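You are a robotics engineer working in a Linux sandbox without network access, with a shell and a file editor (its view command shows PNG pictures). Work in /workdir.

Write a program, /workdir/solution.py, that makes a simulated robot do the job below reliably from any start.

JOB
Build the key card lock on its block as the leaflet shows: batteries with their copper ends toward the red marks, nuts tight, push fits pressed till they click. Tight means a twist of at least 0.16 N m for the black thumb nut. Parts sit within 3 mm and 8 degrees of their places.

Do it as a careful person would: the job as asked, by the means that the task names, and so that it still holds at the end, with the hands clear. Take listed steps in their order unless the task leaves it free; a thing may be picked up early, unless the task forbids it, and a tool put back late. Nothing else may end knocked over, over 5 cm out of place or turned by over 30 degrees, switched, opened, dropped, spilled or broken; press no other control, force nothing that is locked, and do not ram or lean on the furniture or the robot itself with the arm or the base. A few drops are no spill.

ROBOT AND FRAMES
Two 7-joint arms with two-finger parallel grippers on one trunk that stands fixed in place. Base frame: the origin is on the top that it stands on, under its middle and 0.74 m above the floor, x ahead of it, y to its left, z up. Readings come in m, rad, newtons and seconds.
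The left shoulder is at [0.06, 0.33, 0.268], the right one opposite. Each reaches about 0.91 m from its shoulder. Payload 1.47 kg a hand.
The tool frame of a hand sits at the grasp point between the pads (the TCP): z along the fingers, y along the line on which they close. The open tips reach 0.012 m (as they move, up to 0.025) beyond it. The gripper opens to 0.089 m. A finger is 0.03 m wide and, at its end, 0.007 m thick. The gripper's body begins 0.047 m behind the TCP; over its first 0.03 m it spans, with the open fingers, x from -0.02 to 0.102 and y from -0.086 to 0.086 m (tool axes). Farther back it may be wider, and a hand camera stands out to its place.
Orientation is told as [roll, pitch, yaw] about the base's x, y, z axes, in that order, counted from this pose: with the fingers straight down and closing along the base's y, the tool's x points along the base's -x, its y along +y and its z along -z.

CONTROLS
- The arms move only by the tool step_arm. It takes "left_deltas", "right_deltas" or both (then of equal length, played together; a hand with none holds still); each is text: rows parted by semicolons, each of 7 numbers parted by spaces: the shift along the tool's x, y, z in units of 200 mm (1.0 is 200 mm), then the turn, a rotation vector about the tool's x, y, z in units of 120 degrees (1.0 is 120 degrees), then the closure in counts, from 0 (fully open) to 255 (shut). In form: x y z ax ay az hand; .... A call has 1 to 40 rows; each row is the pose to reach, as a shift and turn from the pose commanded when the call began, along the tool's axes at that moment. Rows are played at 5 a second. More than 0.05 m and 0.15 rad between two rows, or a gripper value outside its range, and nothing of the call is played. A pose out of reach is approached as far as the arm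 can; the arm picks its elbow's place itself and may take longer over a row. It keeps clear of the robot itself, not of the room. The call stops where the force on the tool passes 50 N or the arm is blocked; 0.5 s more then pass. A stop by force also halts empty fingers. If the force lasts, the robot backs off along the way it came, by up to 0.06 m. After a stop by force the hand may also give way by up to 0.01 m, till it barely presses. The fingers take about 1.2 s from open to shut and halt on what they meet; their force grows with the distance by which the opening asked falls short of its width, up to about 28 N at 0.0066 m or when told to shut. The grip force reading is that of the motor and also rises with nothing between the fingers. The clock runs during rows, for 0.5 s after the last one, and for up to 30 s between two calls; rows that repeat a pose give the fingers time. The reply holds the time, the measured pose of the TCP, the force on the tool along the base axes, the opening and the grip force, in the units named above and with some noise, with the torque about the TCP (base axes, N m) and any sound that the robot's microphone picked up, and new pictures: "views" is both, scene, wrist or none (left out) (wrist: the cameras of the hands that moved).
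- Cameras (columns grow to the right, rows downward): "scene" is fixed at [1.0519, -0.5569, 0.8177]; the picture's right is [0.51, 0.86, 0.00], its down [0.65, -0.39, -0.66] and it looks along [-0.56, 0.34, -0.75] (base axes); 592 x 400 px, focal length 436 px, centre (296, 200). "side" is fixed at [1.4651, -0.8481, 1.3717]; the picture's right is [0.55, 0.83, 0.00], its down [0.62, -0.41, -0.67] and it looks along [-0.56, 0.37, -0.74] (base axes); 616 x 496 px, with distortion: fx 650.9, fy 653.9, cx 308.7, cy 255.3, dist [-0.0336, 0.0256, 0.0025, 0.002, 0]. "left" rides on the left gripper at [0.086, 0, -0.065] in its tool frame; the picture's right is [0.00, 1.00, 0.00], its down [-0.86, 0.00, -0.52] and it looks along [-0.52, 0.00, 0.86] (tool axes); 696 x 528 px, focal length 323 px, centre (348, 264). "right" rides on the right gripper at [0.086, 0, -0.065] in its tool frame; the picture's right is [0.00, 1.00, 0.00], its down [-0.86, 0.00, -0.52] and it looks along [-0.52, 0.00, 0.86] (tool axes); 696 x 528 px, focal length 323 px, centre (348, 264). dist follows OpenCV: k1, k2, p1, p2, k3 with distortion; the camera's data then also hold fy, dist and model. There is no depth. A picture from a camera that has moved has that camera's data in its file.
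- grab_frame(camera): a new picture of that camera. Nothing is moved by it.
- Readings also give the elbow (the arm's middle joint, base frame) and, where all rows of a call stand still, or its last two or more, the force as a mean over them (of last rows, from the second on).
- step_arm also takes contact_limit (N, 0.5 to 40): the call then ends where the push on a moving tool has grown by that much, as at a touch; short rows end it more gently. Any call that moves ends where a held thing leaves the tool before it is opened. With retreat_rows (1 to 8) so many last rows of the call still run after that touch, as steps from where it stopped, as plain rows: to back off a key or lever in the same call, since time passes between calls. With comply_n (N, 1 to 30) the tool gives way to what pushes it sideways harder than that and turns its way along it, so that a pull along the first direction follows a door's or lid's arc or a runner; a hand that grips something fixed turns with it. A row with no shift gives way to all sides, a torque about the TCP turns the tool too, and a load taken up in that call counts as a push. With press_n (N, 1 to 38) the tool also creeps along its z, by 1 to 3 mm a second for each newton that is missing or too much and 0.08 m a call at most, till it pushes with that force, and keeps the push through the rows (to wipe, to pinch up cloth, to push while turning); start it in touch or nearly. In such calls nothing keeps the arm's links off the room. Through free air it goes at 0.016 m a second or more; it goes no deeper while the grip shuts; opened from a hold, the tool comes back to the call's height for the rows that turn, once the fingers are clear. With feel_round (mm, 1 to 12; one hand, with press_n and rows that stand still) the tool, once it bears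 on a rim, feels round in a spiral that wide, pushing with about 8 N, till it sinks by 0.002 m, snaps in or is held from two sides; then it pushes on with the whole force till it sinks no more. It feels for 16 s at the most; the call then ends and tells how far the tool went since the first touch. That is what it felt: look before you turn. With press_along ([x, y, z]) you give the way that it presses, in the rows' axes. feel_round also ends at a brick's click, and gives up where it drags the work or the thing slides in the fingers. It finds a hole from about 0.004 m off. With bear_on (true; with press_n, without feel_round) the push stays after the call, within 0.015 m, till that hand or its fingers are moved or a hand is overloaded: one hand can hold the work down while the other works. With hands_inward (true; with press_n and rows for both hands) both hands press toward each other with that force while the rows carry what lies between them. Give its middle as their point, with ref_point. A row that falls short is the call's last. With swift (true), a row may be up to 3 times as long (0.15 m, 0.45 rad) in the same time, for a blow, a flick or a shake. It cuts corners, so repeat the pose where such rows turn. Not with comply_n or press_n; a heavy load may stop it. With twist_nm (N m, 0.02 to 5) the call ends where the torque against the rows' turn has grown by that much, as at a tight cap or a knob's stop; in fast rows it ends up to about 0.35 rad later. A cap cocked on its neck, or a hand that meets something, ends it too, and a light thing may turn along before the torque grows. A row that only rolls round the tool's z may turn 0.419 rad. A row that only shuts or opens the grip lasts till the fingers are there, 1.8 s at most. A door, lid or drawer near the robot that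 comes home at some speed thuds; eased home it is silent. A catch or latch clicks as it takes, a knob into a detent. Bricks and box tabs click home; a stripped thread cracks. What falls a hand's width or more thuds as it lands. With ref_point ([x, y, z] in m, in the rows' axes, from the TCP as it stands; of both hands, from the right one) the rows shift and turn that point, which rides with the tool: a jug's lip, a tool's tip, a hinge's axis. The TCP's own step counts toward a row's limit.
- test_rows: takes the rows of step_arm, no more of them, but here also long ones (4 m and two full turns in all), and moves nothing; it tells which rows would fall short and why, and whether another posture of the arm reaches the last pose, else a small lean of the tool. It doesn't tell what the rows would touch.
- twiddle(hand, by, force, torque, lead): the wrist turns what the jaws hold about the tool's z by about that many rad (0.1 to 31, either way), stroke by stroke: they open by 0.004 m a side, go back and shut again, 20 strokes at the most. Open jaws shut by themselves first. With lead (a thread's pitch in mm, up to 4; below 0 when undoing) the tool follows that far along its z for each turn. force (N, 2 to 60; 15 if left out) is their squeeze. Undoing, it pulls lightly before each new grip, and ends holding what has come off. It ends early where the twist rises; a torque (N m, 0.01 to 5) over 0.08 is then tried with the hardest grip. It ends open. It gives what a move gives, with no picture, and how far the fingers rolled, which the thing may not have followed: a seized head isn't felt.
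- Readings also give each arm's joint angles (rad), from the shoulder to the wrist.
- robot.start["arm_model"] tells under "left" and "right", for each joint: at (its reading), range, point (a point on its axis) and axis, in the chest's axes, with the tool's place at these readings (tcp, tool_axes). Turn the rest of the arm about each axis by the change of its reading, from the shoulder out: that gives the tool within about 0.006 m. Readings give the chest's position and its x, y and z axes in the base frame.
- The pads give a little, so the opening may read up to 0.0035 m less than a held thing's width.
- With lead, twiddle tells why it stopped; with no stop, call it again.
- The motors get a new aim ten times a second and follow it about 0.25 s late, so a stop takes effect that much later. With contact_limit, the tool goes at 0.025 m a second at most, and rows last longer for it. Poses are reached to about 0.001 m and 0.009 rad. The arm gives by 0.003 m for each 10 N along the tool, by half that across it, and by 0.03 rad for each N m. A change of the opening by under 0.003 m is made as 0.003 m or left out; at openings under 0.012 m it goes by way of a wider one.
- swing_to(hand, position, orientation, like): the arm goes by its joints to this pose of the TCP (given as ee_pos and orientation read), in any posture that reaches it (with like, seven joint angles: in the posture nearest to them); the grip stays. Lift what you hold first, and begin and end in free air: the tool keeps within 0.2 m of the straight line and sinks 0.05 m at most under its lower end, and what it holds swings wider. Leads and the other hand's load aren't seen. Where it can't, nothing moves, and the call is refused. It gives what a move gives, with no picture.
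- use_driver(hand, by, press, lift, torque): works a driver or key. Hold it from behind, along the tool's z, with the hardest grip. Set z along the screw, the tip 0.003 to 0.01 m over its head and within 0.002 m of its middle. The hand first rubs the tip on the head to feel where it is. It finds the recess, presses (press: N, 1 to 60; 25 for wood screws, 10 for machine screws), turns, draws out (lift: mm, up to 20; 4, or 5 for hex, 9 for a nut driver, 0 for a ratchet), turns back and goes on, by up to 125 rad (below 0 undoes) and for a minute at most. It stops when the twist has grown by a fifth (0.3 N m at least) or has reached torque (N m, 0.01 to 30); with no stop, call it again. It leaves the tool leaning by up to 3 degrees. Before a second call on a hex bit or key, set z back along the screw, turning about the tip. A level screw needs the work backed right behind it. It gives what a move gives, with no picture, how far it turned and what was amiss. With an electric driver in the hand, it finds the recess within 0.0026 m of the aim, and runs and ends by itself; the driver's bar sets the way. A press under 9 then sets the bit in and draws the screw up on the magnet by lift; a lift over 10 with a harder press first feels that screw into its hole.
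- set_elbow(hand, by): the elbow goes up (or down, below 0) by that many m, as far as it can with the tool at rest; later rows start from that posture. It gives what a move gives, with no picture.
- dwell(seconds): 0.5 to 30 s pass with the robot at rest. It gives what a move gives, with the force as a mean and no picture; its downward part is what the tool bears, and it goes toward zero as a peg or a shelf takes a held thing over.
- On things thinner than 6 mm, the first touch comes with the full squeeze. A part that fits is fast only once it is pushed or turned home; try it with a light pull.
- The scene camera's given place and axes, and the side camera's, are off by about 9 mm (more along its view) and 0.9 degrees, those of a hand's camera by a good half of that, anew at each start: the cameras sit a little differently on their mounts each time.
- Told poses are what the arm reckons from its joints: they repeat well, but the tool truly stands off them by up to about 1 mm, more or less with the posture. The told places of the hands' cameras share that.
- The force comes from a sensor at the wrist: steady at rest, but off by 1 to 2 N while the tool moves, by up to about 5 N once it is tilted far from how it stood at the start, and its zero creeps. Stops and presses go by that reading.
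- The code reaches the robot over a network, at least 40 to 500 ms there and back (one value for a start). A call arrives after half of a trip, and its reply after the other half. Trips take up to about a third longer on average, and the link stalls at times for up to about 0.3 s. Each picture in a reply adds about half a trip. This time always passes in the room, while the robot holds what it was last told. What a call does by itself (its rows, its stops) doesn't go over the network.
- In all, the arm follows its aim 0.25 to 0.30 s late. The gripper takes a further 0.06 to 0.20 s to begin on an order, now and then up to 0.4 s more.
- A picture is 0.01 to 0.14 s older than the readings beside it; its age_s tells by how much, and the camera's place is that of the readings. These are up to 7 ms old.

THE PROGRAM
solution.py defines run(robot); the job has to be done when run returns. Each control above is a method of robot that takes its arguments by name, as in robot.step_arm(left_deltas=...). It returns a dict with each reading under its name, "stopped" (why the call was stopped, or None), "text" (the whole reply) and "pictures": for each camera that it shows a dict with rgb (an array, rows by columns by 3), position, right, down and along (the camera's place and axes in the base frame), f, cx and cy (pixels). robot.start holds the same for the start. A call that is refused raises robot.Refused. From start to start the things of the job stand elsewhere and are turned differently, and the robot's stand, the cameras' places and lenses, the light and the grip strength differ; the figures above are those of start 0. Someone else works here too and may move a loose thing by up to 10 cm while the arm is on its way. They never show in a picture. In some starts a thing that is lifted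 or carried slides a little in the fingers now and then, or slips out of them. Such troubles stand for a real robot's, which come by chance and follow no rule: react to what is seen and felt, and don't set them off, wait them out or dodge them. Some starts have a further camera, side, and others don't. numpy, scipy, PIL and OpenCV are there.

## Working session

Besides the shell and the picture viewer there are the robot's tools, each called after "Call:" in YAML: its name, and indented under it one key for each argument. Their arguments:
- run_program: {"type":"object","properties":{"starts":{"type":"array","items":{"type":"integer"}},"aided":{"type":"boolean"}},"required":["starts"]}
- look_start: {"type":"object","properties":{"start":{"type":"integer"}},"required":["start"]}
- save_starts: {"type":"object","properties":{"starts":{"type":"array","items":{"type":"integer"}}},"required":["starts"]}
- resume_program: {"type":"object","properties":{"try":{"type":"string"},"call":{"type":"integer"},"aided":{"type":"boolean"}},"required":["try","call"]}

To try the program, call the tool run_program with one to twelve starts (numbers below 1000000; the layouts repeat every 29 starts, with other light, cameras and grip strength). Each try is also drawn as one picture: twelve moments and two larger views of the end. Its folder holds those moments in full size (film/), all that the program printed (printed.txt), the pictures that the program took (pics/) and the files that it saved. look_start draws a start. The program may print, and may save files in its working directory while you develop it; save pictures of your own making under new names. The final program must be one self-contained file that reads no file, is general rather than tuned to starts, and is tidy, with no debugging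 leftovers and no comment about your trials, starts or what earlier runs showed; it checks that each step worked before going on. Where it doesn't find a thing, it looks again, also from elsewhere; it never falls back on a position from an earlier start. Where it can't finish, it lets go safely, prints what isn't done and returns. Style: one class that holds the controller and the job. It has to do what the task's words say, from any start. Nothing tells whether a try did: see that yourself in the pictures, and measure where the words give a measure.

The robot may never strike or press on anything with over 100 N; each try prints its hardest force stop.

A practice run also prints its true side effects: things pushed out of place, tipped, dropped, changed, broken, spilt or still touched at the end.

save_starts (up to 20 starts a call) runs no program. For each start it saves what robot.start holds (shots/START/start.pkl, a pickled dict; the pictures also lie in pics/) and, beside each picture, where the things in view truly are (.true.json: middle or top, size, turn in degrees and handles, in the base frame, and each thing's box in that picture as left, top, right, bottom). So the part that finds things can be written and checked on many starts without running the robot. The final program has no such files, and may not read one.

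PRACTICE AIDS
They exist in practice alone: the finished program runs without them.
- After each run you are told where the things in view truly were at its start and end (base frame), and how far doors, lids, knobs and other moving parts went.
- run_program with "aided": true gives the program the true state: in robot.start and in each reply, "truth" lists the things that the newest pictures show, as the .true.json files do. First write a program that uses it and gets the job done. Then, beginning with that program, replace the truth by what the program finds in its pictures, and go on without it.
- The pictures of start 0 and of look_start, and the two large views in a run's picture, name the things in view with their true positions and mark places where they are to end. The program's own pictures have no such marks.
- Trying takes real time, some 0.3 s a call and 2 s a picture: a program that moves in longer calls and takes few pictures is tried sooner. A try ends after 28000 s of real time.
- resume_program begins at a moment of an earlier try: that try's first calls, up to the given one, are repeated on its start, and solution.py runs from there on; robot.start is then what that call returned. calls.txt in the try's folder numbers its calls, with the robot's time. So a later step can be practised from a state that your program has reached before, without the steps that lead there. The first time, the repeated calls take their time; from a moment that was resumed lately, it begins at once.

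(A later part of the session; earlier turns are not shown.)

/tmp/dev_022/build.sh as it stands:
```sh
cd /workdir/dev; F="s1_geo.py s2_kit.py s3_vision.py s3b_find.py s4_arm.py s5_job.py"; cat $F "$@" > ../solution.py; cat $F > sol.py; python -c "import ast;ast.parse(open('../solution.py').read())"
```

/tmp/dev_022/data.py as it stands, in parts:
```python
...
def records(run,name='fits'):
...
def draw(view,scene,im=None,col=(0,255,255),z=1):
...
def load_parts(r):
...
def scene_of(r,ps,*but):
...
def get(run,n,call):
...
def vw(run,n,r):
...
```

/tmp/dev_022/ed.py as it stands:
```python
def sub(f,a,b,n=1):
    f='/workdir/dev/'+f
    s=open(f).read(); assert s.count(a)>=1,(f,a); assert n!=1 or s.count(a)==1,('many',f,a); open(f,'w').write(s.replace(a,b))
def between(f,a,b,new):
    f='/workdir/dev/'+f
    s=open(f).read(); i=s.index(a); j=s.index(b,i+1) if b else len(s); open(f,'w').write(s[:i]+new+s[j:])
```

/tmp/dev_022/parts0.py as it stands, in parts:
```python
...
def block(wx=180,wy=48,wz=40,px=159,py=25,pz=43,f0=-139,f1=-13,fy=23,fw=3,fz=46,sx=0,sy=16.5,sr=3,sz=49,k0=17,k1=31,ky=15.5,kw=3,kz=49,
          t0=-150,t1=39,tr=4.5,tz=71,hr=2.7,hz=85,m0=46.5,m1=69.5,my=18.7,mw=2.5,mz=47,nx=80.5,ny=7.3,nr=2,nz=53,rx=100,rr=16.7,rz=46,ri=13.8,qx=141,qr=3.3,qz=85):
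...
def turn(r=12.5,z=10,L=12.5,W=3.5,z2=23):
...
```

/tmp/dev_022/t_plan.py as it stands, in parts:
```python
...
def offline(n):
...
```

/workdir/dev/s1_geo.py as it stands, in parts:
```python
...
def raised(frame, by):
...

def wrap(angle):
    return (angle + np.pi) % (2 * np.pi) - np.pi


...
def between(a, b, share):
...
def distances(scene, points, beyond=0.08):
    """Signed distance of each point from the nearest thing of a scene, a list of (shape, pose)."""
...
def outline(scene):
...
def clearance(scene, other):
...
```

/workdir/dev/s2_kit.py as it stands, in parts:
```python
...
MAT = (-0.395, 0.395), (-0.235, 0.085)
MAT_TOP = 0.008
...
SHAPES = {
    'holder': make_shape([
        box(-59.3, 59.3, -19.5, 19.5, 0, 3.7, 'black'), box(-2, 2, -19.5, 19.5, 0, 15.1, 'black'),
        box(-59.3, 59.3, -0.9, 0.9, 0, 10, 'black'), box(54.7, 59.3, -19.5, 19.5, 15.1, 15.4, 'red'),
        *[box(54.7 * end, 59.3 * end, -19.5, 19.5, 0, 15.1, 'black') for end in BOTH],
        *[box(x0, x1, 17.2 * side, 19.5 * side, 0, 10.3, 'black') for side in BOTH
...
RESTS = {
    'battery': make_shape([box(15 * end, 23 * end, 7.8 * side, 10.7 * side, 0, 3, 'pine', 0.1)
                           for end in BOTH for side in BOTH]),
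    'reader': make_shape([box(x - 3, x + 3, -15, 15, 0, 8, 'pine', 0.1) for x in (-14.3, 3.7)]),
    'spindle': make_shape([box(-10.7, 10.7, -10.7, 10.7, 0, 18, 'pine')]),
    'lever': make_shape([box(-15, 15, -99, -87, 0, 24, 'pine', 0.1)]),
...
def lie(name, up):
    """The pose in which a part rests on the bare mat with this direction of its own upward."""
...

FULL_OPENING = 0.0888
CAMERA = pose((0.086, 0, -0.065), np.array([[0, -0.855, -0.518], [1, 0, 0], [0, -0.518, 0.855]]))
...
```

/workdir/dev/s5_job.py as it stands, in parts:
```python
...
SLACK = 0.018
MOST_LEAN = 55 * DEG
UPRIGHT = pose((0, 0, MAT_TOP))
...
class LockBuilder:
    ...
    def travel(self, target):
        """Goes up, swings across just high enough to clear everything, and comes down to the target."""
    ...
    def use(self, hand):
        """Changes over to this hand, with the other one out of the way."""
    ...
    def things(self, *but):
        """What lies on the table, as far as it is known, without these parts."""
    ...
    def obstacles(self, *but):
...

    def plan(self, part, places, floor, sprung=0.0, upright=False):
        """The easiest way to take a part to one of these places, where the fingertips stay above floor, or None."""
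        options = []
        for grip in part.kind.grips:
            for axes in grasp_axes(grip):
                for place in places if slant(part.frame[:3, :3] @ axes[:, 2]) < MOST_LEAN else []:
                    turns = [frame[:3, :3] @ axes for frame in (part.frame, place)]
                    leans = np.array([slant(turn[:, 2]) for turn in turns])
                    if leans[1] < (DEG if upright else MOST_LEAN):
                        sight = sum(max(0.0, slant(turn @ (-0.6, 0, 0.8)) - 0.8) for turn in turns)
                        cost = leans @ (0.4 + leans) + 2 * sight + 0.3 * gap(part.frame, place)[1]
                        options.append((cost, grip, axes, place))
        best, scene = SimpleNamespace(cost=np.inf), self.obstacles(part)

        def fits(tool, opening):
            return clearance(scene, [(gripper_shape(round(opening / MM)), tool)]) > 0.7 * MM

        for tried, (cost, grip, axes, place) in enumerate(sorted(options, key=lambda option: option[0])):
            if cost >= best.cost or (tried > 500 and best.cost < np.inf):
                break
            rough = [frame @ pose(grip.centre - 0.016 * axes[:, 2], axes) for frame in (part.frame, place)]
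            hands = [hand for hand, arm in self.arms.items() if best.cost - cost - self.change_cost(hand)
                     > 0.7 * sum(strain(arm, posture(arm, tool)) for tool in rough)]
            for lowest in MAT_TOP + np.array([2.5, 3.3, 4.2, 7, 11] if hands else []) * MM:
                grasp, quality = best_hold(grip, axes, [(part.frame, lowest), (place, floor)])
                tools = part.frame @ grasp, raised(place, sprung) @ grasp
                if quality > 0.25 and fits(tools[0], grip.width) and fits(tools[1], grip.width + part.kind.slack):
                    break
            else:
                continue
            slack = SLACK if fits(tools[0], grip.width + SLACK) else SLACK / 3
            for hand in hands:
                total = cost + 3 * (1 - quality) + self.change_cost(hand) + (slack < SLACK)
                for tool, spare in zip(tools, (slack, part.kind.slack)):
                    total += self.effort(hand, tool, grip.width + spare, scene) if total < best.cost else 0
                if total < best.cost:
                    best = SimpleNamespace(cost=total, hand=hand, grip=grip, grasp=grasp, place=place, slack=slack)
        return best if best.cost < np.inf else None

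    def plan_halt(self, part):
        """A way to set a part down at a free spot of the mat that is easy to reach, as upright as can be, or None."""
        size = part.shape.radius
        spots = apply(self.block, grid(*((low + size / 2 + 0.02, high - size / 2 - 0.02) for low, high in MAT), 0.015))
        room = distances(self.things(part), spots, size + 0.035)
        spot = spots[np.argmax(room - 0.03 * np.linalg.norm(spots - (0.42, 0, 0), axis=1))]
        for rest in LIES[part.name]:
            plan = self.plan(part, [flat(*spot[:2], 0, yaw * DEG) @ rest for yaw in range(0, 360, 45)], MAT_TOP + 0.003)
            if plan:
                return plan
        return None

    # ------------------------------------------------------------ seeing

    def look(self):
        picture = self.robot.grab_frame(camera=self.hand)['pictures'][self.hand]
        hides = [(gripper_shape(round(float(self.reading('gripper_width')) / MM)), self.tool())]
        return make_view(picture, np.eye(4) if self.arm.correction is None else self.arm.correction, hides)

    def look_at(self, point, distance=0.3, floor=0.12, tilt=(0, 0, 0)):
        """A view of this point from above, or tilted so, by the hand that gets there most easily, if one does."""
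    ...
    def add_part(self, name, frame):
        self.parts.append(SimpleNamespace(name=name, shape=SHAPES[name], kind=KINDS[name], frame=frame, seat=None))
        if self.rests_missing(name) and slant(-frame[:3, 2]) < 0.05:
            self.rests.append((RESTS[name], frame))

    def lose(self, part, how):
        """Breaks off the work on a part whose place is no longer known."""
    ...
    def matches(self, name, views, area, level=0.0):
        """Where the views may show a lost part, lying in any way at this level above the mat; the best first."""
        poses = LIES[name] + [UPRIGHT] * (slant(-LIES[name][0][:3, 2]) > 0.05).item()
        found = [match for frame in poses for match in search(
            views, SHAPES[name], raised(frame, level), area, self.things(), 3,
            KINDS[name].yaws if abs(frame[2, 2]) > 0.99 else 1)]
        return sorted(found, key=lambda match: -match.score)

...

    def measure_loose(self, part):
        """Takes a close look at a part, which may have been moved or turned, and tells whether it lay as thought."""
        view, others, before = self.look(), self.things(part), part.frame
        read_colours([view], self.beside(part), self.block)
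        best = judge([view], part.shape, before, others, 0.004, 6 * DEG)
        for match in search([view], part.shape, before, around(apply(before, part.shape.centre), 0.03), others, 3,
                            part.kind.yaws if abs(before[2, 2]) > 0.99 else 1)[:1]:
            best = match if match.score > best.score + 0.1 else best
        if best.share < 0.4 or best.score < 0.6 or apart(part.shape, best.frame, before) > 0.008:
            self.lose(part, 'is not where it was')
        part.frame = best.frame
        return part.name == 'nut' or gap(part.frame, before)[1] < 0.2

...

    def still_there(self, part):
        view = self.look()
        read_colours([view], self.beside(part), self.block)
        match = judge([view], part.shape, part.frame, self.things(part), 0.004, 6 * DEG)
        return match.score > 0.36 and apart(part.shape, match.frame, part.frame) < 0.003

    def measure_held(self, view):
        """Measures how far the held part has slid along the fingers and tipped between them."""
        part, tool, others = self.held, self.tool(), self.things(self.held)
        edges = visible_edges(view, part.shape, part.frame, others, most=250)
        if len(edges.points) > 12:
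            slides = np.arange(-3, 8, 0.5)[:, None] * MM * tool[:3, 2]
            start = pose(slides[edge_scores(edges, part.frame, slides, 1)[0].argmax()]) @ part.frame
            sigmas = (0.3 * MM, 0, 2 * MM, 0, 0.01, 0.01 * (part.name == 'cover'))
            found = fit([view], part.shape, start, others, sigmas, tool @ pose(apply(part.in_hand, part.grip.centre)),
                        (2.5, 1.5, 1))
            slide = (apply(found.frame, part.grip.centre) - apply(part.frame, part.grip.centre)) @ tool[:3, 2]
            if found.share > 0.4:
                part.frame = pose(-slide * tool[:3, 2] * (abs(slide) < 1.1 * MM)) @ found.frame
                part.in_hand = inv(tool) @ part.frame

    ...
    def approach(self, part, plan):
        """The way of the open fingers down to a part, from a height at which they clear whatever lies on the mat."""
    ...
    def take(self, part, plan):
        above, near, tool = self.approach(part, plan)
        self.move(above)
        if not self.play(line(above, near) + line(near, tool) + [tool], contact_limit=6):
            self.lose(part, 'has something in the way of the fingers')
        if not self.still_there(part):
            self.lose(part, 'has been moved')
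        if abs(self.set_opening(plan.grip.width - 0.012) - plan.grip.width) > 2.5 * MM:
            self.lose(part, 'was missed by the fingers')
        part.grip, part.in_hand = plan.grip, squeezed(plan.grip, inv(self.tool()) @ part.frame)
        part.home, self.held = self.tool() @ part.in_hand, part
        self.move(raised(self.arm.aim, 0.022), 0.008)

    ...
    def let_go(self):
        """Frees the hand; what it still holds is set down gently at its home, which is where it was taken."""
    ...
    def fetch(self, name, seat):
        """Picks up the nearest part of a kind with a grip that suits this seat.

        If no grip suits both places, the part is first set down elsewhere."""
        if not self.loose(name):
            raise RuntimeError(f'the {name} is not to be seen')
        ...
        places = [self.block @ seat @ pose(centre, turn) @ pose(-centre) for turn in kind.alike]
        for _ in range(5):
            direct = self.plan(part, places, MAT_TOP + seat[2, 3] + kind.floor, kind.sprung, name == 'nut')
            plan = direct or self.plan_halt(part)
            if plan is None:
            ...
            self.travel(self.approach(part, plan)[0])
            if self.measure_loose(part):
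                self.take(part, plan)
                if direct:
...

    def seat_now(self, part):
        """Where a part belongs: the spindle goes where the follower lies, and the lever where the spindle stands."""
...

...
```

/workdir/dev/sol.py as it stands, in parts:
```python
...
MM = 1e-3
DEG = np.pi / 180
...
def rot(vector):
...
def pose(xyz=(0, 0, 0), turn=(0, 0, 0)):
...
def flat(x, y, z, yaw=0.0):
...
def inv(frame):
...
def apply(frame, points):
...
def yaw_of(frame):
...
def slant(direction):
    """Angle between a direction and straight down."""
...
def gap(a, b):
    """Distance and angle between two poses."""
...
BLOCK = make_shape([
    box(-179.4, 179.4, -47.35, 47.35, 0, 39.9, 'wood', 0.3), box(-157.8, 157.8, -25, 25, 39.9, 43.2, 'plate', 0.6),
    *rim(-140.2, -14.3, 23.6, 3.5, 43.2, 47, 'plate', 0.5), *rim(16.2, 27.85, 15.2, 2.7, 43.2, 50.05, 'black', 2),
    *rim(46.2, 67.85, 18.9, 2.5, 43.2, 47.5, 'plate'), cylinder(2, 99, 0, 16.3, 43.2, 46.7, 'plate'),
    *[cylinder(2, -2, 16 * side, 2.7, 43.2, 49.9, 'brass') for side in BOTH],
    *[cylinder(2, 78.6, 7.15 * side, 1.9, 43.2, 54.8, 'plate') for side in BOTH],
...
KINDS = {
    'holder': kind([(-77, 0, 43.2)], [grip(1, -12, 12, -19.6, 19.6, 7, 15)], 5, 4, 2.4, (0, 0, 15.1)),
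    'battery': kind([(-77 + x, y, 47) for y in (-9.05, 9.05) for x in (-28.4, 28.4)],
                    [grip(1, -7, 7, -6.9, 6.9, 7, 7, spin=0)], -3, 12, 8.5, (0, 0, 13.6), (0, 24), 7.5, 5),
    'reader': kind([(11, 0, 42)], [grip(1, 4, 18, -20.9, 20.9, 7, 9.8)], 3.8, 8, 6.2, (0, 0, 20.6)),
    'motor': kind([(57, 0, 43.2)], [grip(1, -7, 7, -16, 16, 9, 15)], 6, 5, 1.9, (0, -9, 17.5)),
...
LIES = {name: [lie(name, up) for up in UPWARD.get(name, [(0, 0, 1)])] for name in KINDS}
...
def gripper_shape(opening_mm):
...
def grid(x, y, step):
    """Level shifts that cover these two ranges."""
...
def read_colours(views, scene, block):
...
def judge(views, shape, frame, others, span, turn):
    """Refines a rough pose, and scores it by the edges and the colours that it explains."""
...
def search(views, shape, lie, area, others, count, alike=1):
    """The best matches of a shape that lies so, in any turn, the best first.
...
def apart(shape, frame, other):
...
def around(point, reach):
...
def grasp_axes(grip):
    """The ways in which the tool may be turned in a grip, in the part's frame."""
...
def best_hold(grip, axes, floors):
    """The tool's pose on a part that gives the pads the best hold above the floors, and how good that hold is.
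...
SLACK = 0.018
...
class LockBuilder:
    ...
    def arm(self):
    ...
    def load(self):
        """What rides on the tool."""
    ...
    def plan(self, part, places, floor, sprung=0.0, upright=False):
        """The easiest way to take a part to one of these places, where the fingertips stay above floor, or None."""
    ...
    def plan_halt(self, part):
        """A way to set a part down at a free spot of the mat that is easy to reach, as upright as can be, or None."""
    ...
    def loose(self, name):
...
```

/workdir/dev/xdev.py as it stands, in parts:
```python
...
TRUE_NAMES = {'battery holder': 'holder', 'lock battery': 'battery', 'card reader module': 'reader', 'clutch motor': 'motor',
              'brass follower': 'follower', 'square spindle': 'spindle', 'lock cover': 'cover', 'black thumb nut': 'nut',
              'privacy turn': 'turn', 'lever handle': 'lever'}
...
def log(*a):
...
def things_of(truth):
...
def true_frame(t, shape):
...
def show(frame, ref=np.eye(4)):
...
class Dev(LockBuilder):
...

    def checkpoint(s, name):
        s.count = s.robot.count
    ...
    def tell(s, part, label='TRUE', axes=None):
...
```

```bash
cd /workdir; cat > /tmp/p1.py <<'E'
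__name__='x'
exec(open('/workdir/dev/t_plan.py').read())
LOG=open('/dev/null','w')
rng=np.random.default_rng(int(sys.argv[1]))
for n in map(int,sys.argv[1:]):
    d=offline(n); out=[]; odd=[]; t0=time.time()
    for name,kind in KINDS.items():
        for seat in kind.seats:
            part=min(d.loose(name),key=lambda part: gap(part.frame,d.block@seat)[0]); c=part.shape.centre
            places=[d.block@seat@pose(c,t)@pose(-c) for t in kind.alike]
            go=lambda: d.plan(part,places,(d.block@seat)[2,3]+kind.floor,kind.sprung,name=='nut')
            sh=lambda p: '%s%.1f(%.0f/%.0f)%s'%(p.hand[0],p.cost,slant((part.frame @ p.grasp)[:3, 2]) / DEG,slant((p.place @ p.grasp)[:3, 2]) / DEG,'s'*(p.slack<SLACK)) if p else 'NONE'
            home=part.frame
            for k,l in enumerate(LIES[name] if seat is kind.seats[0] else []):
                if l[2,2]>0.99: continue
                part.frame=flat(*(apply(home,c)+d.block[:3,:3]@(-0.035*np.sign(apply(inv(d.block),home[:3,3])[0])*(name!='lever'),-0.07*(name=='lever'),0))[:2],0,yaw_of(home) if l[2,2]>.9 or name=='lever' else rng.uniform(0,6.3))@l
                p=go(); odd.append(name[:3]+str(k)+':'+(sh(p) if p else 'halt '+sh(d.plan_halt(part))))
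            part.frame=home
            p=go(); out.append(name[:3]+':'+sh(p))
            if p: d.hand=p.hand; d.arm.correction=np.eye(4)
            part.frame=d.block@seat; part.seat=seat
    print(n,'%.0fs'%(time.time()-t0),*out,'\n    ODD',*odd,flush=True)
E
(python /tmp/p1.py 0 2 4 9 13 > /tmp/o1 &  python /tmp/p1.py 20 22 7 26 17 > /tmp/o2; wait) 2>&1; cat /tmp/o1 /tmp/o2
```

```text
0 58s hol:r0.8(0/0) bat:r1.5(0/0) bat:r0.5(0/0) bat:r1.2(0/15) bat:r2.9(8/17) rea:r0.0(0/0) mot:r0.4(0/0) fol:r2.3(30/30) spi:r1.1(23/23) cov:r0.0(0/0) nut:r0.3(0/0) nut:r0.3(0/0) tur:r0.8(7/7) lev:r3.5(45/45) 
    ODD rea0:r0.9(6/8) mot1:halt r1.0(0/0) mot2:halt r1.0(0/0) mot3:halt NONE spi1:halt r7.3(37/52) nut1:halt r0.1(0/0) nut2:halt r1.3(0/0) lev0:halt NONE lev1:halt NONE lev2:halt NONE lev3:halt NONE
2 63s hol:r1.5(8/8) bat:r1.5(0/0) bat:r0.7(0/0) bat:r3.4(15/21) bat:r4.6(15/21) rea:r0.0(0/0) mot:r0.4(0/0) fol:r1.6(23/23) spi:r0.5(15/15) cov:r0.0(0/0) nut:r0.3(0/0) nut:r0.3(0/0) tur:r0.2(0/0) lev:r1.4(30/30) 
    ODD rea0:r0.9(6/8) mot1:halt r1.2(0/0) mot2:halt r1.2(0/0) mot3:halt NONE spi1:halt r0.9(0/0) nut1:halt r0.3(0/0) nut2:halt r1.4(0/0) lev0:halt NONE lev1:halt NONE lev2:halt NONE lev3:halt NONE
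4 60s hol:r1.5(8/8) bat:r1.5(0/0) bat:r0.6(0/0) bat:r2.1(8/17) bat:r4.3(15/21) rea:r0.0(0/0) mot:r0.4(0/0) fol:r1.8(23/23) spi:r0.8(23/23) cov:r0.0(0/0) nut:r0.3(0/0) nut:r0.3(0/0) tur:r0.3(0/0) lev:r2.9(45/45) 
    ODD rea0:r0.9(6/8) mot1:halt r1.1(0/0) mot2:halt r1.1(0/0) mot3:halt NONE spi1:halt r1.7(7/7) nut1:halt r0.1(0/0) nut2:halt r1.4(0/0) lev0:halt NONE lev1:halt NONE lev2:halt NONE lev3:halt NONE
9 65s hol:r2.4(0/0) bat:r1.2(0/0) bat:r0.2(0/0) bat:r0.8(0/15) bat:r1.6(0/15) rea:r1.0(7/7) mot:l1.8(7/7) fol:l0.7(0/0) spi:l0.0(0/0) cov:l0.0(0/0) nut:l0.3(0/0) nut:l0.3(0/0) tur:l0.3(0/0) lev:l0.0(0/0) 
    ODD rea0:r1.9(21/7) mot1:halt l2.4(8/8) mot2:halt l2.6(15/15) mot3:halt NONE spi1:halt l0.3(0/0) nut1:halt l0.2(0/0) nut2:halt l1.4(0/0) lev0:halt NONE lev1:halt NONE lev2:halt NONE lev3:halt NONE
13 63s hol:r1.6(8/8) bat:r1.6(0/0) bat:r0.7(0/0) bat:r3.4(15/21) bat:r6.1(23/27) rea:r0.0(0/0) mot:r0.4(0/0) fol:r1.3(15/15) spi:r0.5(15/15) cov:r0.0(0/0) nut:r0.3(0/0) nut:r0.3(0/0) tur:r0.2(0/0) lev:r1.2(31/31) 
    ODD rea0:r0.9(6/8) mot1:halt r1.2(0/0) mot2:halt r1.2(0/0) mot3:halt NONE spi1:halt r0.7(0/0) nut1:halt r0.3(0/0) nut2:halt r1.5(0/0) lev0:halt NONE lev1:halt NONE lev2:halt NONE lev3:halt NONE
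20 88s hol:r0.4(0/0) bat:r1.2(0/0) bat:r0.2(0/0) bat:r0.9(0/15) bat:r1.7(0/15) rea:r0.0(0/0) mot:r0.4(0/0) fol:r0.7(0/0) spi:r0.0(0/0) cov:r0.0(0/0) nut:r0.3(0/0) nut:r0.3(0/0) tur:r0.2(0/0) lev:r0.0(0/0) 
    ODD rea0:r0.9(6/8) mot1:halt r1.0(0/0) mot2:halt r1.4(8/8) mot3:halt NONE spi1:halt r1.4(0/0)s nut1:halt r0.1(0/0) nut2:halt r1.3(0/0) lev0:halt NONE lev1:halt NONE lev2:halt NONE lev3:halt NONE
22 91s hol:l1.9(15/15) bat:l2.3(8/17) bat:l0.4(7/7) bat:l3.9(22/27) bat:l4.9(23/27) rea:l0.0(0/0) mot:l0.4(0/0) fol:l2.0(8/8) spi:l0.7(8/8) cov:l0.0(0/0) nut:l0.3(0/0) nut:l0.3(0/0) tur:l0.5(0/0) lev:l1.0(21/21) 
    ODD rea0:l0.9(6/7) mot1:halt l1.3(0/0) mot2:halt l1.3(0/0) mot3:halt NONE spi1:halt r9.5(37/52) nut1:halt l0.0(0/0) nut2:halt l1.3(0/0) lev0:halt NONE lev1:halt NONE lev2:halt NONE lev3:halt NONE
7 63s hol:r2.7(15/15) bat:r1.6(0/0) bat:r0.8(8/8) bat:r4.1(22/27) bat:r5.3(23/27) rea:r0.1(0/0) mot:r0.4(0/0) fol:r1.1(7/7) spi:r0.2(7/7) cov:r0.0(0/0) nut:r0.3(0/0) nut:r0.3(0/0) tur:r0.2(0/0) lev:r1.1(30/30) 
    ODD rea0:r1.1(6/8) mot1:halt r1.7(0/0) mot2:halt r1.4(0/0) mot3:halt NONE spi1:halt r0.7(0/0) nut1:halt r0.3(0/0) nut2:halt r1.5(0/0) lev0:halt NONE lev1:halt NONE lev2:halt NONE lev3:halt NONE
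26 60s hol:r0.8(0/0) bat:r1.5(0/0) bat:r0.5(0/0) bat:r2.0(8/17) bat:r2.9(7/17) rea:r0.0(0/0) mot:r0.4(0/0) fol:r2.2(30/30) spi:r0.9(23/23) cov:r0.0(0/0) nut:r0.3(0/0) nut:r0.3(0/0) tur:r0.8(7/7) lev:r3.1(45/45) 
    ODD rea0:r0.9(6/8) mot1:halt r1.2(0/0) mot2:halt r1.1(0/0) mot3:halt NONE spi1:halt NONE nut1:halt r0.1(0/0) nut2:halt r1.3(0/0) lev0:halt NONE lev1:halt NONE lev2:halt NONE lev3:halt NONE
17 64s hol:r1.5(8/8) bat:r1.5(0/0) bat:r0.6(0/0) bat:r2.1(8/17) bat:r4.1(15/21) rea:r0.0(0/0) mot:r0.4(0/0) fol:r1.6(23/23) spi:r0.5(15/15) cov:r0.0(0/0) nut:r0.3(0/0) nut:r0.3(0/0) tur:r0.2(0/0) lev:r1.4(30/30) 
    ODD rea0:r1.0(6/8) mot1:halt r1.6(8/8) mot2:halt r1.1(0/0) mot3:halt NONE spi1:halt r3.1(0/0)s nut1:halt r0.1(0/0) nut2:halt r1.4(0/0) lev0:halt NONE lev1:halt NONE lev2:halt NONE lev3:halt NONE
```

```bash
cd /workdir; cat > /tmp/m1.py <<'E'
exec(open('/workdir/dev/data.py').read())
for run,n,name,lo,hi in (('021',22,'holder',45,75),('021',9,'reader',160,260),('022',36,'cover',20,40),('021',20,'motor',212,232),('021',24,'nut',370,400),('021',2,'holder',40,60)):
    print(run,n,name); last=None
    for r in records(f'/workdir/runs/{run}_start{n}','views'):
        if lo<=r['call']<=hi:
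            s=[(tuple((apply(inv(r['block']),t['centre'])/MM).round().astype(int).tolist()),t['yaw'],t['tilt']) for t in things_of(r['truth']) if TRUE_NAMES.get(t['name'])==name]
            if s and (s!=last or run=='021' and n in(22,20)): print('  ',r['call'],r['who'],r['time'],s,'tool',(apply(inv(r['block']),r['tool'][:3,3])/MM).round())
            last=s or last
print({t['name'] for t in things_of(r['truth'])})
E
python /tmp/m1.py
```

```text
021 22 holder
   48 look_at 79.2 [((-284, -157, 8), 168.0, 0)] tool [284. -45. 211.]
   53 measure_loose 107.1 [((-284, -157, 8), 168.0, 0)] tool [-279. -155.   86.]
   56 still_there 111.9 [((-227, -195, 12), 168.0, 4)] tool [-281. -155.   36.]
   58 mount 111.9 [((-227, -195, 12), 168.0, 4)] tool [-281. -155.   36.]
   64 look_at 121.3 [((-227, -195, 8), 168.0, 0)] tool [-210. -212.  117.]
   68 look_at 127.0 [((-227, -195, 8), 168.0, 0)] tool [-209. -177.  117.]
   72 look_at 132.2 [((-227, -195, 8), 168.0, 0)] tool [-224. -197.  117.]
021 9 reader
   161 mount 263.3 [((-202, -194, 7), 84.0, 13)] tool [-54.  -4. 115.]
022 36 cover
   20 calibrate_camera 28.0 [((1, -117, 17), -13.0, 0)] tool [-119.    0.  107.]
   24 measure_loose 36.8 [((61, -124, 17), -13.0, 0)] tool [   0. -117.   77.]
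021 20 motor
   215 measure_seated 386.3 [((-60, -199, 9), 166.0, 0)] tool [ 10.   6. 126.]
   219 measure_loose 392.2 [((-60, -199, 9), 166.0, 0)] tool [ -59. -202.   82.]
   222 still_there 396.2 [((-37, -180, 9), 161.0, 0)] tool [ -60. -200.   30.]
   224 mount 396.2 [((-37, -180, 9), 161.0, 0)] tool [ -60. -200.   30.]
   230 look_at 405.7 [((-37, -180, 9), 161.0, 0)] tool [ -40. -179.  116.]
021 24 nut
   371 still_there 689.3 [((24, -200, 7), 1.0, 0), ((86, -200, 7), 1.0, 0)] tool [  26. -200.   28.]
   374 take 694.4 [((24, -200, 29), 1.0, 0), ((86, -200, 7), 1.0, 0)] tool [  25. -199.   51.]
   379 line_up 701.4 [((-150, -1, 104), -2.0, 0), ((86, -200, 7), 1.0, 0)] tool [-149.    0.  126.]
   392 measure_seated 877.1 [((-150, 0, 81), -9.0, 0), ((86, -200, 7), 1.0, 0)] tool [-150.    0.  141.]
   396 measure_loose 883.5 [((-150, 0, 81), -9.0, 0), ((4, -211, 7), 38.0, 0)] tool [  88. -199.   84.]
021 2 holder
   41 look_at 77.3 [((-286, -155, 8), 0.0, 0)] tool [117. -47. 209.]
   54 mount 124.8 [((-325, -201, 8), 2.0, 0)] tool [-284. -155.   39.]
{'card reader module', 'door lock kit board', 'brass follower', 'lock battery', 'black thumb nut', 'clutch motor', 'square spindle', 'lock test block', 'lever handle', 'privacy turn', 'battery holder', 'lock cover'}
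```

```bash
cd /workdir; cat > /tmp/e4.py <<'E'
exec(open('/workdir/dev/ed.py').read())
f='s5_job.py'
between(f,'    def plan(','        best, scene = SimpleNamespace(cost=np.inf)','''    def plan(self, part, starts, places, floor=MAT_TOP + 0.003, sprung=0.0, upright=False):
        """The easiest way to take a part from one of the starts to one of the places, where the fingertips have to
        stay above floor, or None."""
        options = []
        for grip, start in product(part.kind.grips, starts):
            for axes in grasp_axes(grip):
                for place in places if slant(start[:3, :3] @ axes[:, 2]) < MOST_LEAN else []:
                    turns = [frame[:3, :3] @ axes for frame in (start, place)]
                    leans = np.array([slant(turn[:, 2]) for turn in turns])
                    if leans[1] < (DEG if upright else MOST_LEAN):
                        sight = sum(max(0.0, slant(turn @ (-0.6, 0, 0.8)) - 0.8) for turn in turns)
                        cost = leans @ (0.4 + leans) + 2 * sight + 0.3 * gap(start, place)[1]
                        options.append((cost, grip, axes, start, place))
''')
sub(f,'(cost, grip, axes, place) in enumerate','(cost, grip, axes, start, place) in enumerate')
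sub(f,'axes) for frame in (part.frame, place)]\n            hands','axes) for frame in (start, place)]\n            hands')
sub(f,'[(part.frame, lowest), (place, floor)]','[(start, lowest), (place, floor)]')
sub(f,'tools = part.frame @ grasp,','tools = start @ grasp,')
sub(f,'grasp=grasp, place=place, slack=slack)','grasp=grasp, start=start, place=place,\n                                           slack=slack)')
between(f,'    def plan_halt(','    # ------------------------------------------------------------ seeing','''    def plan_halt(self, part):
        """A way to set a part upright at a free and handy spot of the mat, or else to lay it there so that this can
        be done next, or None."""
        size = part.shape.radius
        spots = apply(self.block, grid(*((low + size / 2 + 0.02, high - size / 2 - 0.02) for low, high in MAT), 0.015))
        room = distances(self.things(part), spots, size + 0.06)
        spot = spots[np.argmax(room - 0.1 * np.linalg.norm(spots - (0.42, 0, 0), axis=1))]
        upright, *others = ([flat(*spot[:2], 0, yaw * DEG) @ rest for yaw in range(0, 360, 45)] for rest in LIES[part.name])
        plan = self.plan(part, [part.frame], upright)
        for halts in others:
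            onward = None if plan else self.plan(part, halts, upright)
            plan = self.plan(part, [part.frame], [onward.start]) if onward else plan
        return plan

''')
sub(f,'self.plan(part, places, MAT_TOP','self.plan(part, [part.frame], places, MAT_TOP')
between(f,'    def measure_loose(','    def measure_held(','''    def confirm(self, part, least_score):
        """Takes a close look at a loose part, which may have been moved, and gives its pose."""
        view, others, frame = self.look(), self.things(part), part.frame
        on_mat = outline([(part.shape, frame)])[:, 2].min() < MAT_TOP + 0.02
        read_colours([view], others * bool(on_mat), self.block)
        best = judge([view], part.shape, frame, others, 0.004, 6 * DEG)
        area = around(apply(frame, part.shape.centre), np.clip(1.5 * part.shape.radius, 0.02, 0.11))
        for match in search([view], part.shape, frame, area, others, 3, yaws_alike(part.name, frame))[:int(on_mat)]:
            best = match if match.score > best.score + 0.1 else best
        if best.score < least_score or apart(part.shape, best.frame, frame) > 0.008:
            self.lose(part, 'is not where it was')
        return best.frame

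''')
sub(f,'''        if not self.still_there(part):
''','''        if apart(part.shape, self.confirm(part, 0.36), part.frame) > 0.003:
''')
sub(f,'''            if self.measure_loose(part):
''','''            part.frame = self.confirm(part, 0.6)
            if name == 'nut' or gap(part.frame, plan.start)[1] < 0.2:
''')
sub(f,'''        found = [match for frame in poses for match in search(
            views, SHAPES[name], raised(frame, level), area, self.things(), 3,
            KINDS[name].yaws if abs(frame[2, 2]) > 0.99 else 1)]
''','''        found = [match for frame in poses for match in search(
            views, SHAPES[name], raised(frame, level), area, self.things(), 3, yaws_alike(name, frame))]
''')
sub(f,"[UPRIGHT] * (slant(-LIES[name][0][:3, 2]) > 0.05).item()","[UPRIGHT] * bool(tilt_of(LIES[name][0]) > 0.05)")
sub(f,"slant(-frame[:3, 2]) < 0.05","tilt_of(frame) < 0.05")
sub('s1_geo.py','def wrap(','''def tilt_of(frame):
    return slant(-frame[:3, 2])


def wrap(''')
sub('s2_kit.py','''FULL_OPENING = ''','''
def yaws_alike(name, frame):
    """In how many turns about the vertical a part that lies so looks the same."""
    return KINDS[name].yaws if abs(frame[2, 2]) > 0.99 else 1


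FULL_OPENING = ''')
f='xdev.py'
between(f,'    def still_there(s','    def checkpoint(','''    def confirm(s, part, least):
        r = super().confirm(part, least)
        log('    confirm', show(r, part.frame))
        if least > 0.5: s.tell(SimpleNamespace(name=part.name, frame=r, shape=part.shape))
        return r

''')
sub(f,'slant((part.frame @ p.grasp)','slant((p.start @ p.grasp)')
E
python /tmp/e4.py; sh dev/build.sh xdev.py /tmp/x1.py
cat > /tmp/p1.py <<'E'
__name__='x'
exec(open('/workdir/dev/t_plan.py').read())
LOG=open('/dev/null','w')
rng=np.random.default_rng(int(sys.argv[1]))
for n in map(int,sys.argv[1:]):
    d=offline(n); odd=[]; t0=time.time()
    for name,kind in KINDS.items():
        for seat in kind.seats:
            part=min(d.loose(name),key=lambda part: gap(part.frame,d.block@seat)[0]); c=part.shape.centre
            places=[d.block@seat@pose(c,t)@pose(-c) for t in kind.alike]
            go=lambda: d.plan(part,[part.frame],places,(d.block@seat)[2,3]+kind.floor,kind.sprung,name=='nut')
            sh=lambda p: '%.0f%s'%(p.cost,'s'*(p.slack<SLACK)) if p else 'NONE'
            home=part.frame
            if seat is kind.seats[0]: odd.append(name[:3])
            for k in ([0]*(8 if name=='lever' else 3)+[1]*(name in('spindle','motor','nut'))) if seat is kind.seats[0] else []:
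                for _ in range(300):
                    a=rng.uniform(0,6.3); sft=rng.uniform(.03,.1)*np.array([np.cos(a),np.sin(a),0])
                    part.frame=flat(*(apply(home,c)+sft)[:2],0,yaw_of(home)+k*a*7)@LIES[name][k]
                    o=apply(inv(d.block),outline([(part.shape,part.frame)]))
                    if clearance(d.things(part),[(part.shape,part.frame)])>0.01 and abs(o[:,0]).max()<.4 and o[:,1].min()>-.24 and o[:,1].max()<.09: break
                p=go(); r=sh(p) if p else 'H'+sh(d.plan_halt(part))
                odd.append('side'*k+r+(str((apply(inv(d.block)@part.frame,c)[:2]/MM).round()) if 'NONE' in r else ''))
            part.frame=d.block@seat; part.seat=seat
    print(n,'%.0fs'%(time.time()-t0),*odd,flush=True)
E
cat > dev/t_confirm.py <<'E'
exec(open('/workdir/dev/data.py').read())
class T(LockBuilder):
    def __init__(s): s.last_seen={}
    def look(s): return s.v
res={}
for d in sorted(sum((glob.glob(f'/workdir/runs/{a}') for a in sys.argv[1:]),[])):
    run,n=d.split('/')[-1].split('_start'); R=records(d,'views')
    for r in R:
        if r['who'] not in ('measure_loose','still_there','confirm'): continue
        s=T(); s.parts=load_parts(r); s.block=r['block']; s.rests=[(RESTS[a],f) for a,f in r['rests']]; s.v=vw(run,n,r)
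        p=min((p for p in s.parts if p.seat is None),key=lambda p:np.linalg.norm((apply(p.frame,p.kind.grips[0].centre)-r['tool'][:3,3])[:2]))
        off=min([np.linalg.norm(t['centre']-apply(p.frame,p.shape.centre)) for t in things_of(r['truth']) if TRUE_NAMES.get(t['name'])==p.name]+[1])/MM
        low=r['who']=='still_there'
        try: m=apart(p.shape,s.confirm(p,0.36 if low else 0.6),p.frame)/MM; ok=m<3 or not low
        except RuntimeError: ok,m=False,-1
        res[ok,off<4]=res.get((ok,off<4),0)+1
        if off>4 or not ok: print(run,n,r['call'],r['who'],p.name,'off %.1f moved %.1f'%(off,m),'accepted' if ok else 'lost',flush=True)
print(res)
E
(python /tmp/p1.py 0 4 22 26 > /tmp/o1 2>&1 &  timeout 560 python dev/t_confirm.py 022_start36 '021_start[14]' '021_start2[02]' > /tmp/o2 2>&1; wait); cat /tmp/o1 /tmp/o2
```

```text
0 137s hol 2 1 1 bat 1 1 1 rea 1 1 1 mot 0 0 0 sideHNONE[ -25. -218.] fol 3 HNONE[241.  64.] 5s spi 1 1 2 sideHNONE[ 314. -159.] cov 0 0 0 nut 0 0 0 sideHNONE[  56. -223.] tur 1 1 1 lev HNONE[383. -52.] HNONE[359.  -5.] HNONE[371.   0.] 2 3 2 HNONE[378. -29.] HNONE[ 369. -121.]
4 94s hol 3 2 1 bat 4s 1 1 rea 1 1 1 mot 2s 2s 0 sideHNONE[ -32. -186.] fol HNONE[206.  67.] HNONE[242.  62.] 3 spi 1 0 0 sideH3 cov 0 1 0 nut 0 0 0 sideHNONE[  43. -166.] tur 0 0 0 lev 3 1 1 HNONE[ 363. -104.] HNONE[383. -85.] HNONE[370.   2.] 3 1
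22 46s hol 1 2 2 bat 4s 2 2 rea 1 1 1 mot 1 1 1 sideHNONE[  -3. -172.] fol 1 1 3 spi 0 1 0 sideH3 cov 0 0 0 nut 0 0 0 sideHNONE[   7. -111.] tur 0 1 1 lev 1 1 2 1 2 2 2 1
26 113s hol 1 1 1 bat 1 3s 2 rea 1 1 1 mot 2s 0 2s sideHNONE[ -59. -167.] fol HNONE[265.  53.] 6s 2 spi 1 1 1 sideH4 cov 0 0 0 nut 0 0 0 sideHNONE[ -60. -227.] tur 1 2 2 lev 1 1 HNONE[ 366. -104.] 1 HNONE[355. -52.] HNONE[ 360. -161.] 3 HNONE[341. -36.]
021 1 79 still_there battery off 30.2 moved -1.0 lost
021 1 349 measure_loose spindle off 550.9 moved -1.0 lost
021 1 419 measure_loose spindle off 118.9 moved 3.7 accepted
021 1 632 measure_loose lever off 189.6 moved -1.0 lost
021 1 661 measure_loose lever off 307.7 moved -1.0 lost
021 20 222 still_there motor off 30.0 moved -1.0 lost
021 22 56 still_there holder off 69.6 moved -1.0 lost
021 22 349 measure_loose cover off 1.2 moved -1.0 lost
021 4 130 still_there battery off 54.5 moved -1.0 lost
022 36 24 measure_loose cover off 61.4 moved -1.0 lost
022 36 28 measure_loose cover off 69.9 moved -1.0 lost
022 36 31 still_there cover off 69.7 moved -1.0 lost
{(np.True_, np.True_): 122, (False, np.False_): 10, (True, np.False_): 1, (False, np.True_): 1}
```

```bash
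cd /workdir; cat > /tmp/c1.py <<'E'
exec(open('/workdir/dev/data.py').read())
r,v=get('021',22,349); ps=load_parts(r); p=next(q for q in ps if q.name=='cover'); o=scene_of(r,ps,p)
read_colours([v],o,r['block']); b=judge([v],p.shape,p.frame,o,.004,6*DEG); print(b.share,b.score,show(b.frame,p.frame))
M=search([v],p.shape,p.frame,around(apply(p.frame,p.shape.centre),.11),o,3)
for m in M: print(m.share,m.score,show(m.frame,p.frame))
im=draw(v,[(p.shape,b.frame)]); cv2.imwrite('/tmp/m.png',im[:,:,::-1])
Y=[]
for n in range(29):
    T=[t for f in glob.glob(f'/workdir/shots/{n}/pics/000_*.true.json') for t in json.load(open(f))['things']]
    b=[t for t in T if t['name']=='lock test block']; l=[t for t in T if 'leaflet' in t['name']]
    if b and l:
        B=true_frame(b[0],BLOCK); L=inv(B)@flat(*l[0]['centre'][:2],0,l[0]['yaw']*DEG)
        Y.append((apply(L,[(-.21,-.097,0),(.21,-.097,0)])[:,:2]/MM).round().astype(int).ravel().tolist())
print(Y)
E
python /tmp/c1.py
```

```text
0.5341994398436655 0.9808850531554764 (-0.10 -0.19 0.00 | 0.00 0.00 -0.13)
0.4745882528742881 1.0848850271352808 (-70.37 0.01 0.00 | 0.00 0.00 179.80)
0.5341865002272141 0.980872113539025 (-0.10 -0.19 0.00 | 0.00 0.00 -0.13)
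0.11189362329562523 0.3442817067057492 (-6.47 -20.18 0.00 | 0.00 0.00 -78.94)
[[-273, 141, 147, 119], [-201, 150, 219, 128], [-143, 150, 275, 114], [-233, 198, 180, 125], [-163, 190, 254, 139], [-184, 167, 235, 137], [-357, 108, 56, 180], [-168, 143, 252, 121], [-67, 140, 350, 191], [-108, 154, 307, 220], [-157, 210, 260, 159], [-144, 164, 276, 186], [-251, 216, 161, 136], [-190, 215, 221, 128], [-140, 121, 276, 179], [-233, 126, 181, 199], [-200, 154, 220, 169], [-236, 172, 184, 179], [-72, 204, 343, 138], [-148, 126, 272, 141], [-136, 137, 272, 238], [-154, 224, 250, 109], [-228, 140, 191, 162], [-190, 160, 230, 153], [-230, 120, 174, 235]]
```

View /tmp/m.png

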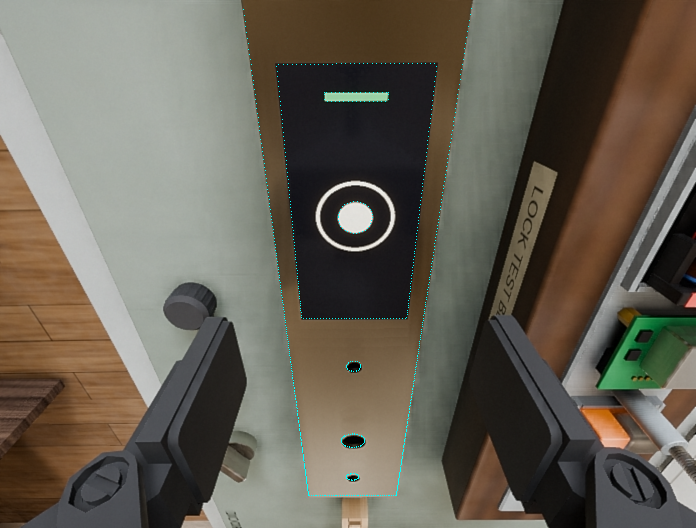

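```bash
cd /workdir; cat > /tmp/e5.py <<'E'
exec(open('/workdir/dev/ed.py').read())
f='s5_job.py'
sub(f,"best = match if match.score > best.score + 0.1 else best","best = match if match.score > best.score + 0.1 and match.share > best.share + 0.03 else best")
sub(f,"MOST_LEAN = 55 * DEG","MOST_LEAN = 61 * DEG")
E
python /tmp/e5.py; sh dev/build.sh xdev.py /tmp/x1.py; cat > /tmp/p2.py <<'E'
__name__='x'
exec(open('/workdir/dev/t_plan.py').read())
for name in ('motor','nut','spindle'):
    g=KINDS[name].grips[-1]; a,b=LIES[name][1],LIES[name][0]
    for ax in grasp_axes(g):
        l=[slant(f[:3,:3]@ax[:,2])/DEG for f in (a,b)]
        if max(l)<70 and abs((a[:3,:3]@ax[:,1])[2])<.05:
            gr,q=best_hold(g,ax,[(a,MAT_TOP+.0025),(b,MAT_TOP+.003)])
            print(name,np.round(l),'q %.2f'%q,[round((outline([(gripper_shape(round(g.width/MM)),f@gr)])[:,2].min()-MAT_TOP)/MM) for f in (a,b)])
E
python /tmp/p2.py | sort -u
```

```text
motor [22. 68.] q 0.00 [-6, -58]
motor [22. 68.] q 0.00 [-6, -5]
motor [30. 60.] q 0.00 [-7, -43]
motor [30. 60.] q 0.00 [-7, -5]
motor [37. 52.] q 0.00 [-8, -26]
motor [38. 52.] q 0.00 [-8, -5]
motor [45. 45.] q 0.00 [-13, -5]
motor [45. 45.] q 0.00 [-9, -9]
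motor [52. 37.] q 0.00 [-30, -4]
motor [52. 38.] q 0.00 [-9, -4]
motor [60. 30.] q 0.00 [-10, -3]
motor [60. 30.] q 0.00 [-47, -3]
motor [67. 23.] q 0.00 [-62, -2]
motor [68. 22.] q 0.00 [-9, -2]
nut [22. 68.] q 0.00 [-3, -62]
nut [22. 68.] q 0.00 [-3, -9]
nut [30. 60.] q 0.00 [-4, -46]
nut [30. 60.] q 0.00 [-4, -9]
nut [37. 52.] q 0.00 [-5, -30]
nut [38. 52.] q 0.00 [-5, -9]
nut [45. 45.] q 0.00 [-10, -9]
nut [45. 45.] q 0.00 [-6, -13]
nut [52. 37.] q 0.00 [-27, -8]
nut [52. 38.] q 0.00 [-6, -8]
nut [60. 30.] q 0.00 [-43, -7]
nut [60. 30.] q 0.00 [-6, -7]
nut [67. 23.] q 0.00 [-59, -6]
nut [68. 22.] q 0.00 [-6, -6]
spindle [22. 68.] q 0.50 [3, -31]
spindle [22. 68.] q 0.50 [3, 22]
spindle [30. 60.] q 0.42 [3, -16]
spindle [30. 60.] q 0.42 [3, 21]
spindle [37. 52.] q 0.36 [3, 2]
spindle [38. 52.] q 0.36 [3, 23]
spindle [45. 45.] q 0.35 [-1, 23]
spindle [45. 45.] q 0.35 [3, 18]
spindle [52. 37.] q 0.37 [-18, 22]
spindle [52. 38.] q 0.37 [3, 22]
spindle [60. 30.] q 0.42 [-34, 22]
spindle [60. 30.] q 0.42 [3, 22]
spindle [67. 23.] q 0.50 [-50, 24]
spindle [68. 22.] q 0.50 [3, 24]
```

```bash
cd /workdir; cat > /tmp/e6.py <<'E'
exec(open('/workdir/dev/ed.py').read())
f='s5_job.py'
between(f,'    def plan(','            for axes in grasp_axes','''    def plan(self, part, places, floor, sprung=0.0, upright=False):
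        """The easiest way to take a part to one of these places, where the fingertips stay above floor, or None."""
        options, start = [], part.frame
        for grip in part.kind.grips:
''')
sub(f,'options.append((cost, grip, axes, start, place))','options.append((cost, grip, axes, place))')
sub(f,'(cost, grip, axes, start, place) in enumerate','(cost, grip, axes, place) in enumerate')
sub(f,'grasp=grasp, start=start, place=place,\n                                           slack=slack)','grasp=grasp, place=place, slack=slack)')
between(f,'    def plan_halt(','    # ------------------------------------------------------------ seeing','''    def plan_halt(self, part):
        """A way to set a part down at a free and handy spot of the mat, as upright as can be, or None."""
        size = part.shape.radius
        spots = apply(self.block, grid(*((low + size / 2 + 0.02, high - size / 2 - 0.02) for low, high in MAT), 0.015))
        room = distances(self.things(part), spots, size + 0.06)
        spot = spots[np.argmax(room - 0.1 * np.linalg.norm(spots - (0.42, 0, 0), axis=1))]
        for rest in righted(part.name, part.frame):
            plan = self.plan(part, [flat(*spot[:2], 0, yaw * DEG) @ rest for yaw in range(0, 360, 45)], MAT_TOP + 0.002)
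            if plan:
                return plan
        return None

''')
between(f,'        for _ in range(5):\n            direct','    def seat_now(','''        for _ in range(3):
            direct = self.plan(part, places, MAT_TOP + seat[2, 3] + kind.floor, kind.sprung, name == 'nut')
            plan = direct or self.plan_halt(part)
            if plan is None:
                self.lose(part, 'cannot be gripped where it seems to lie')
            self.use(plan.hand)
            self.arm.opening = plan.grip.width + plan.slack
            self.travel(self.approach(part, plan)[0])
            planned, part.frame = part.frame, self.confirm(part, 0.6)
            if name == 'nut' or gap(part.frame, planned)[1] < 0.2:
                self.take(part, plan)
                if not direct:
                    part.home = plan.place
                    self.let_go()
                    self.lose(part, 'had to be set down for a better grip')
                part.goal = inv(self.block) @ plan.place
                return part
        raise RuntimeError(f'the {name} does not lie still')

''')
between('s2_kit.py','def yaws_alike','    """In how','''def righted(name, frame):
    """Poses in which to set down a part that lies so: upright, then tipped so far that it topples toward upright,
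    and last as it is."""
    up, upright = frame[2, :3], LIES[name][0]
    axis = np.cross(up, upright[2, :3]) + 0.05 * KINDS[name].grips[-1].closing * (up[2] < -0.9)
    yield upright
    for angle in np.array([75, 65, 55]) * DEG if up @ upright[2, :3] < 0.5 else []:
        tipped = lie(name, rot(angle * axis / np.linalg.norm(axis)) @ up)
        points = apply(tipped, SHAPES[name].outline)
        if points[points[:, 2].argmin()] @ np.cross(tipped[:3, :3] @ axis, (0, 0, 1)) > 0:
            yield tipped
    yield lie(name, up)


def yaws_alike(name, frame):
''')
sub('s2_kit.py',"axis = np.cross(up, upright[2, :3]) + 0.05 * KINDS[name].grips[-1].closing * (up[2] < -0.9)","axis = np.cross(up, upright[2, :3]) if up[2] > -0.9 else np.array([0, 1, 0])")
sub('xdev.py','slant((p.start @ p.grasp)','slant((part.frame @ p.grasp)')
E
python /tmp/e6.py; sh dev/build.sh xdev.py /tmp/x1.py; cat > /tmp/p2.py <<'E'
__name__='x'
exec(open('/workdir/dev/t_plan.py').read())
d=offline(4)
for name in ('motor','nut','spindle','lever'):
    p=d.loose(name)[0]; home=p.frame
    for l in LIES[name][1:]:
        p.frame=d.block@flat(*dict(motor=(-.06,-.2),nut=(.02,-.2),spindle=(.25,-.19),lever=(.28,-.16))[name],-MAT_TOP,0.3)@l
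        LOG=open('/dev/null','w'); t=time.time(); q=d.plan_halt(p)
        print(name,l[2,:3],[round(tilt_of(r)/DEG) for r in righted(name,p.frame)],q and ('cost %.1f tilt %.0f'%(q.cost,tilt_of(q.place)/DEG),[round(slant((f@q.grasp)[:3,2])/DEG) for f in (p.frame,q.place)],show(q.place,d.block)),'%.0f s'%(time.time()-t))
    p.frame=home
E
python /tmp/p2.py
```

```text
motor [1. 0. 0.] [0, 15, 25, 35, 90] ('cost 4.4 tilt 15', [52, 23], '(-258.66 48.16 2.04 | -6.81 -13.95 -51.69)') 3 s
motor [-1.  0.  0.] [0, 15, 25, 35, 90] ('cost 5.0 tilt 15', [15, 60], '(-260.33 47.70 2.04 | -10.86 12.27 82.49)') 2 s
motor [ 0.   -0.14 -0.99] [0, 105, 115, 125, 172] None 7 s
nut [1. 0. 0.] [0, 15, 25, 35, 90] ('cost 3.7 tilt 15', [60, 15], '(-259.64 63.38 2.88 | -0.92 -14.98 -6.96)') 6 s
nut [ 0.  0. -1.] [0, 105, 180] ('cost 1.2 tilt 180', [0, 0], '(-261.40 63.60 13.70 | 58.60 -170.19 0.00)') 13 s
spindle [1. 0. 0.] [0, 90] ('cost 5.0 tilt 0', [60, 30], '(-256.17 53.83 0.00 | 0.00 0.00 -7.00)') 1 s
lever [ 1.    0.02 -0.08] [14, 24, 33, 42, 95] None 20 s
lever [-1.    0.02 -0.08] [14, 24, 33, 42, 95] None 12 s
lever [ 0.  0. -1.] [14, 105, 115, 125, 180] None 11 s
```

```bash
cd /workdir; python - <<'E'
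exec(open('/workdir/dev/ed.py').read())
sub('s5_job.py','room = distances(self.things(part), spots, size + 0.06)','room = distances(self.obstacles(part), spots, size + 0.06)')
E
sh dev/build.sh xdev.py /tmp/x1.py; sed -i "s/^    p=d.loose(name)\[0\]; home=p.frame/    p=d.loose(name)[0]; home=p.frame; d.parts=[q for q in d.parts if list(KINDS).index(q.name)>=list(KINDS).index(name)]/; s/('motor','nut','spindle','lever')/('motor','spindle','nut','lever')/" /tmp/p2.py; python /tmp/p2.py
```

```text
motor [1. 0. 0.] [0, 15, 25, 35, 90] ('cost 4.2 tilt 15', [52, 23], '(-242.81 -175.33 2.04 | -0.92 -14.98 -6.96)') 3 s
motor [-1.  0.  0.] [0, 15, 25, 35, 90] ('cost 4.5 tilt 15', [15, 60], '(-245.33 -177.30 2.04 | -10.86 12.27 82.49)') 2 s
motor [ 0.   -0.14 -0.99] [0, 105, 115, 125, 172] None 7 s
spindle [1. 0. 0.] [0, 90] ('cost 5.0 tilt 0', [60, 30], '(-256.17 -186.17 0.00 | 0.00 0.00 38.00)') 1 s
nut [1. 0. 0.] [0, 15, 25, 35, 90] ('cost 3.0 tilt 15', [15, 60], '(-65.31 -132.80 2.88 | -6.81 -13.95 -51.69)') 4 s
nut [ 0.  0. -1.] [0, 105, 180] ('cost 1.1 tilt 180', [0, 0], '(-66.40 -131.40 13.70 | 58.60 -170.19 0.00)') 11 s
lever [ 1.    0.02 -0.08] [14, 24, 33, 42, 95] None 27 s
lever [-1.    0.02 -0.08] [14, 24, 33, 42, 95] None 16 s
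lever [ 0.  0. -1.] [14, 105, 115, 125, 180] None 15 s
```

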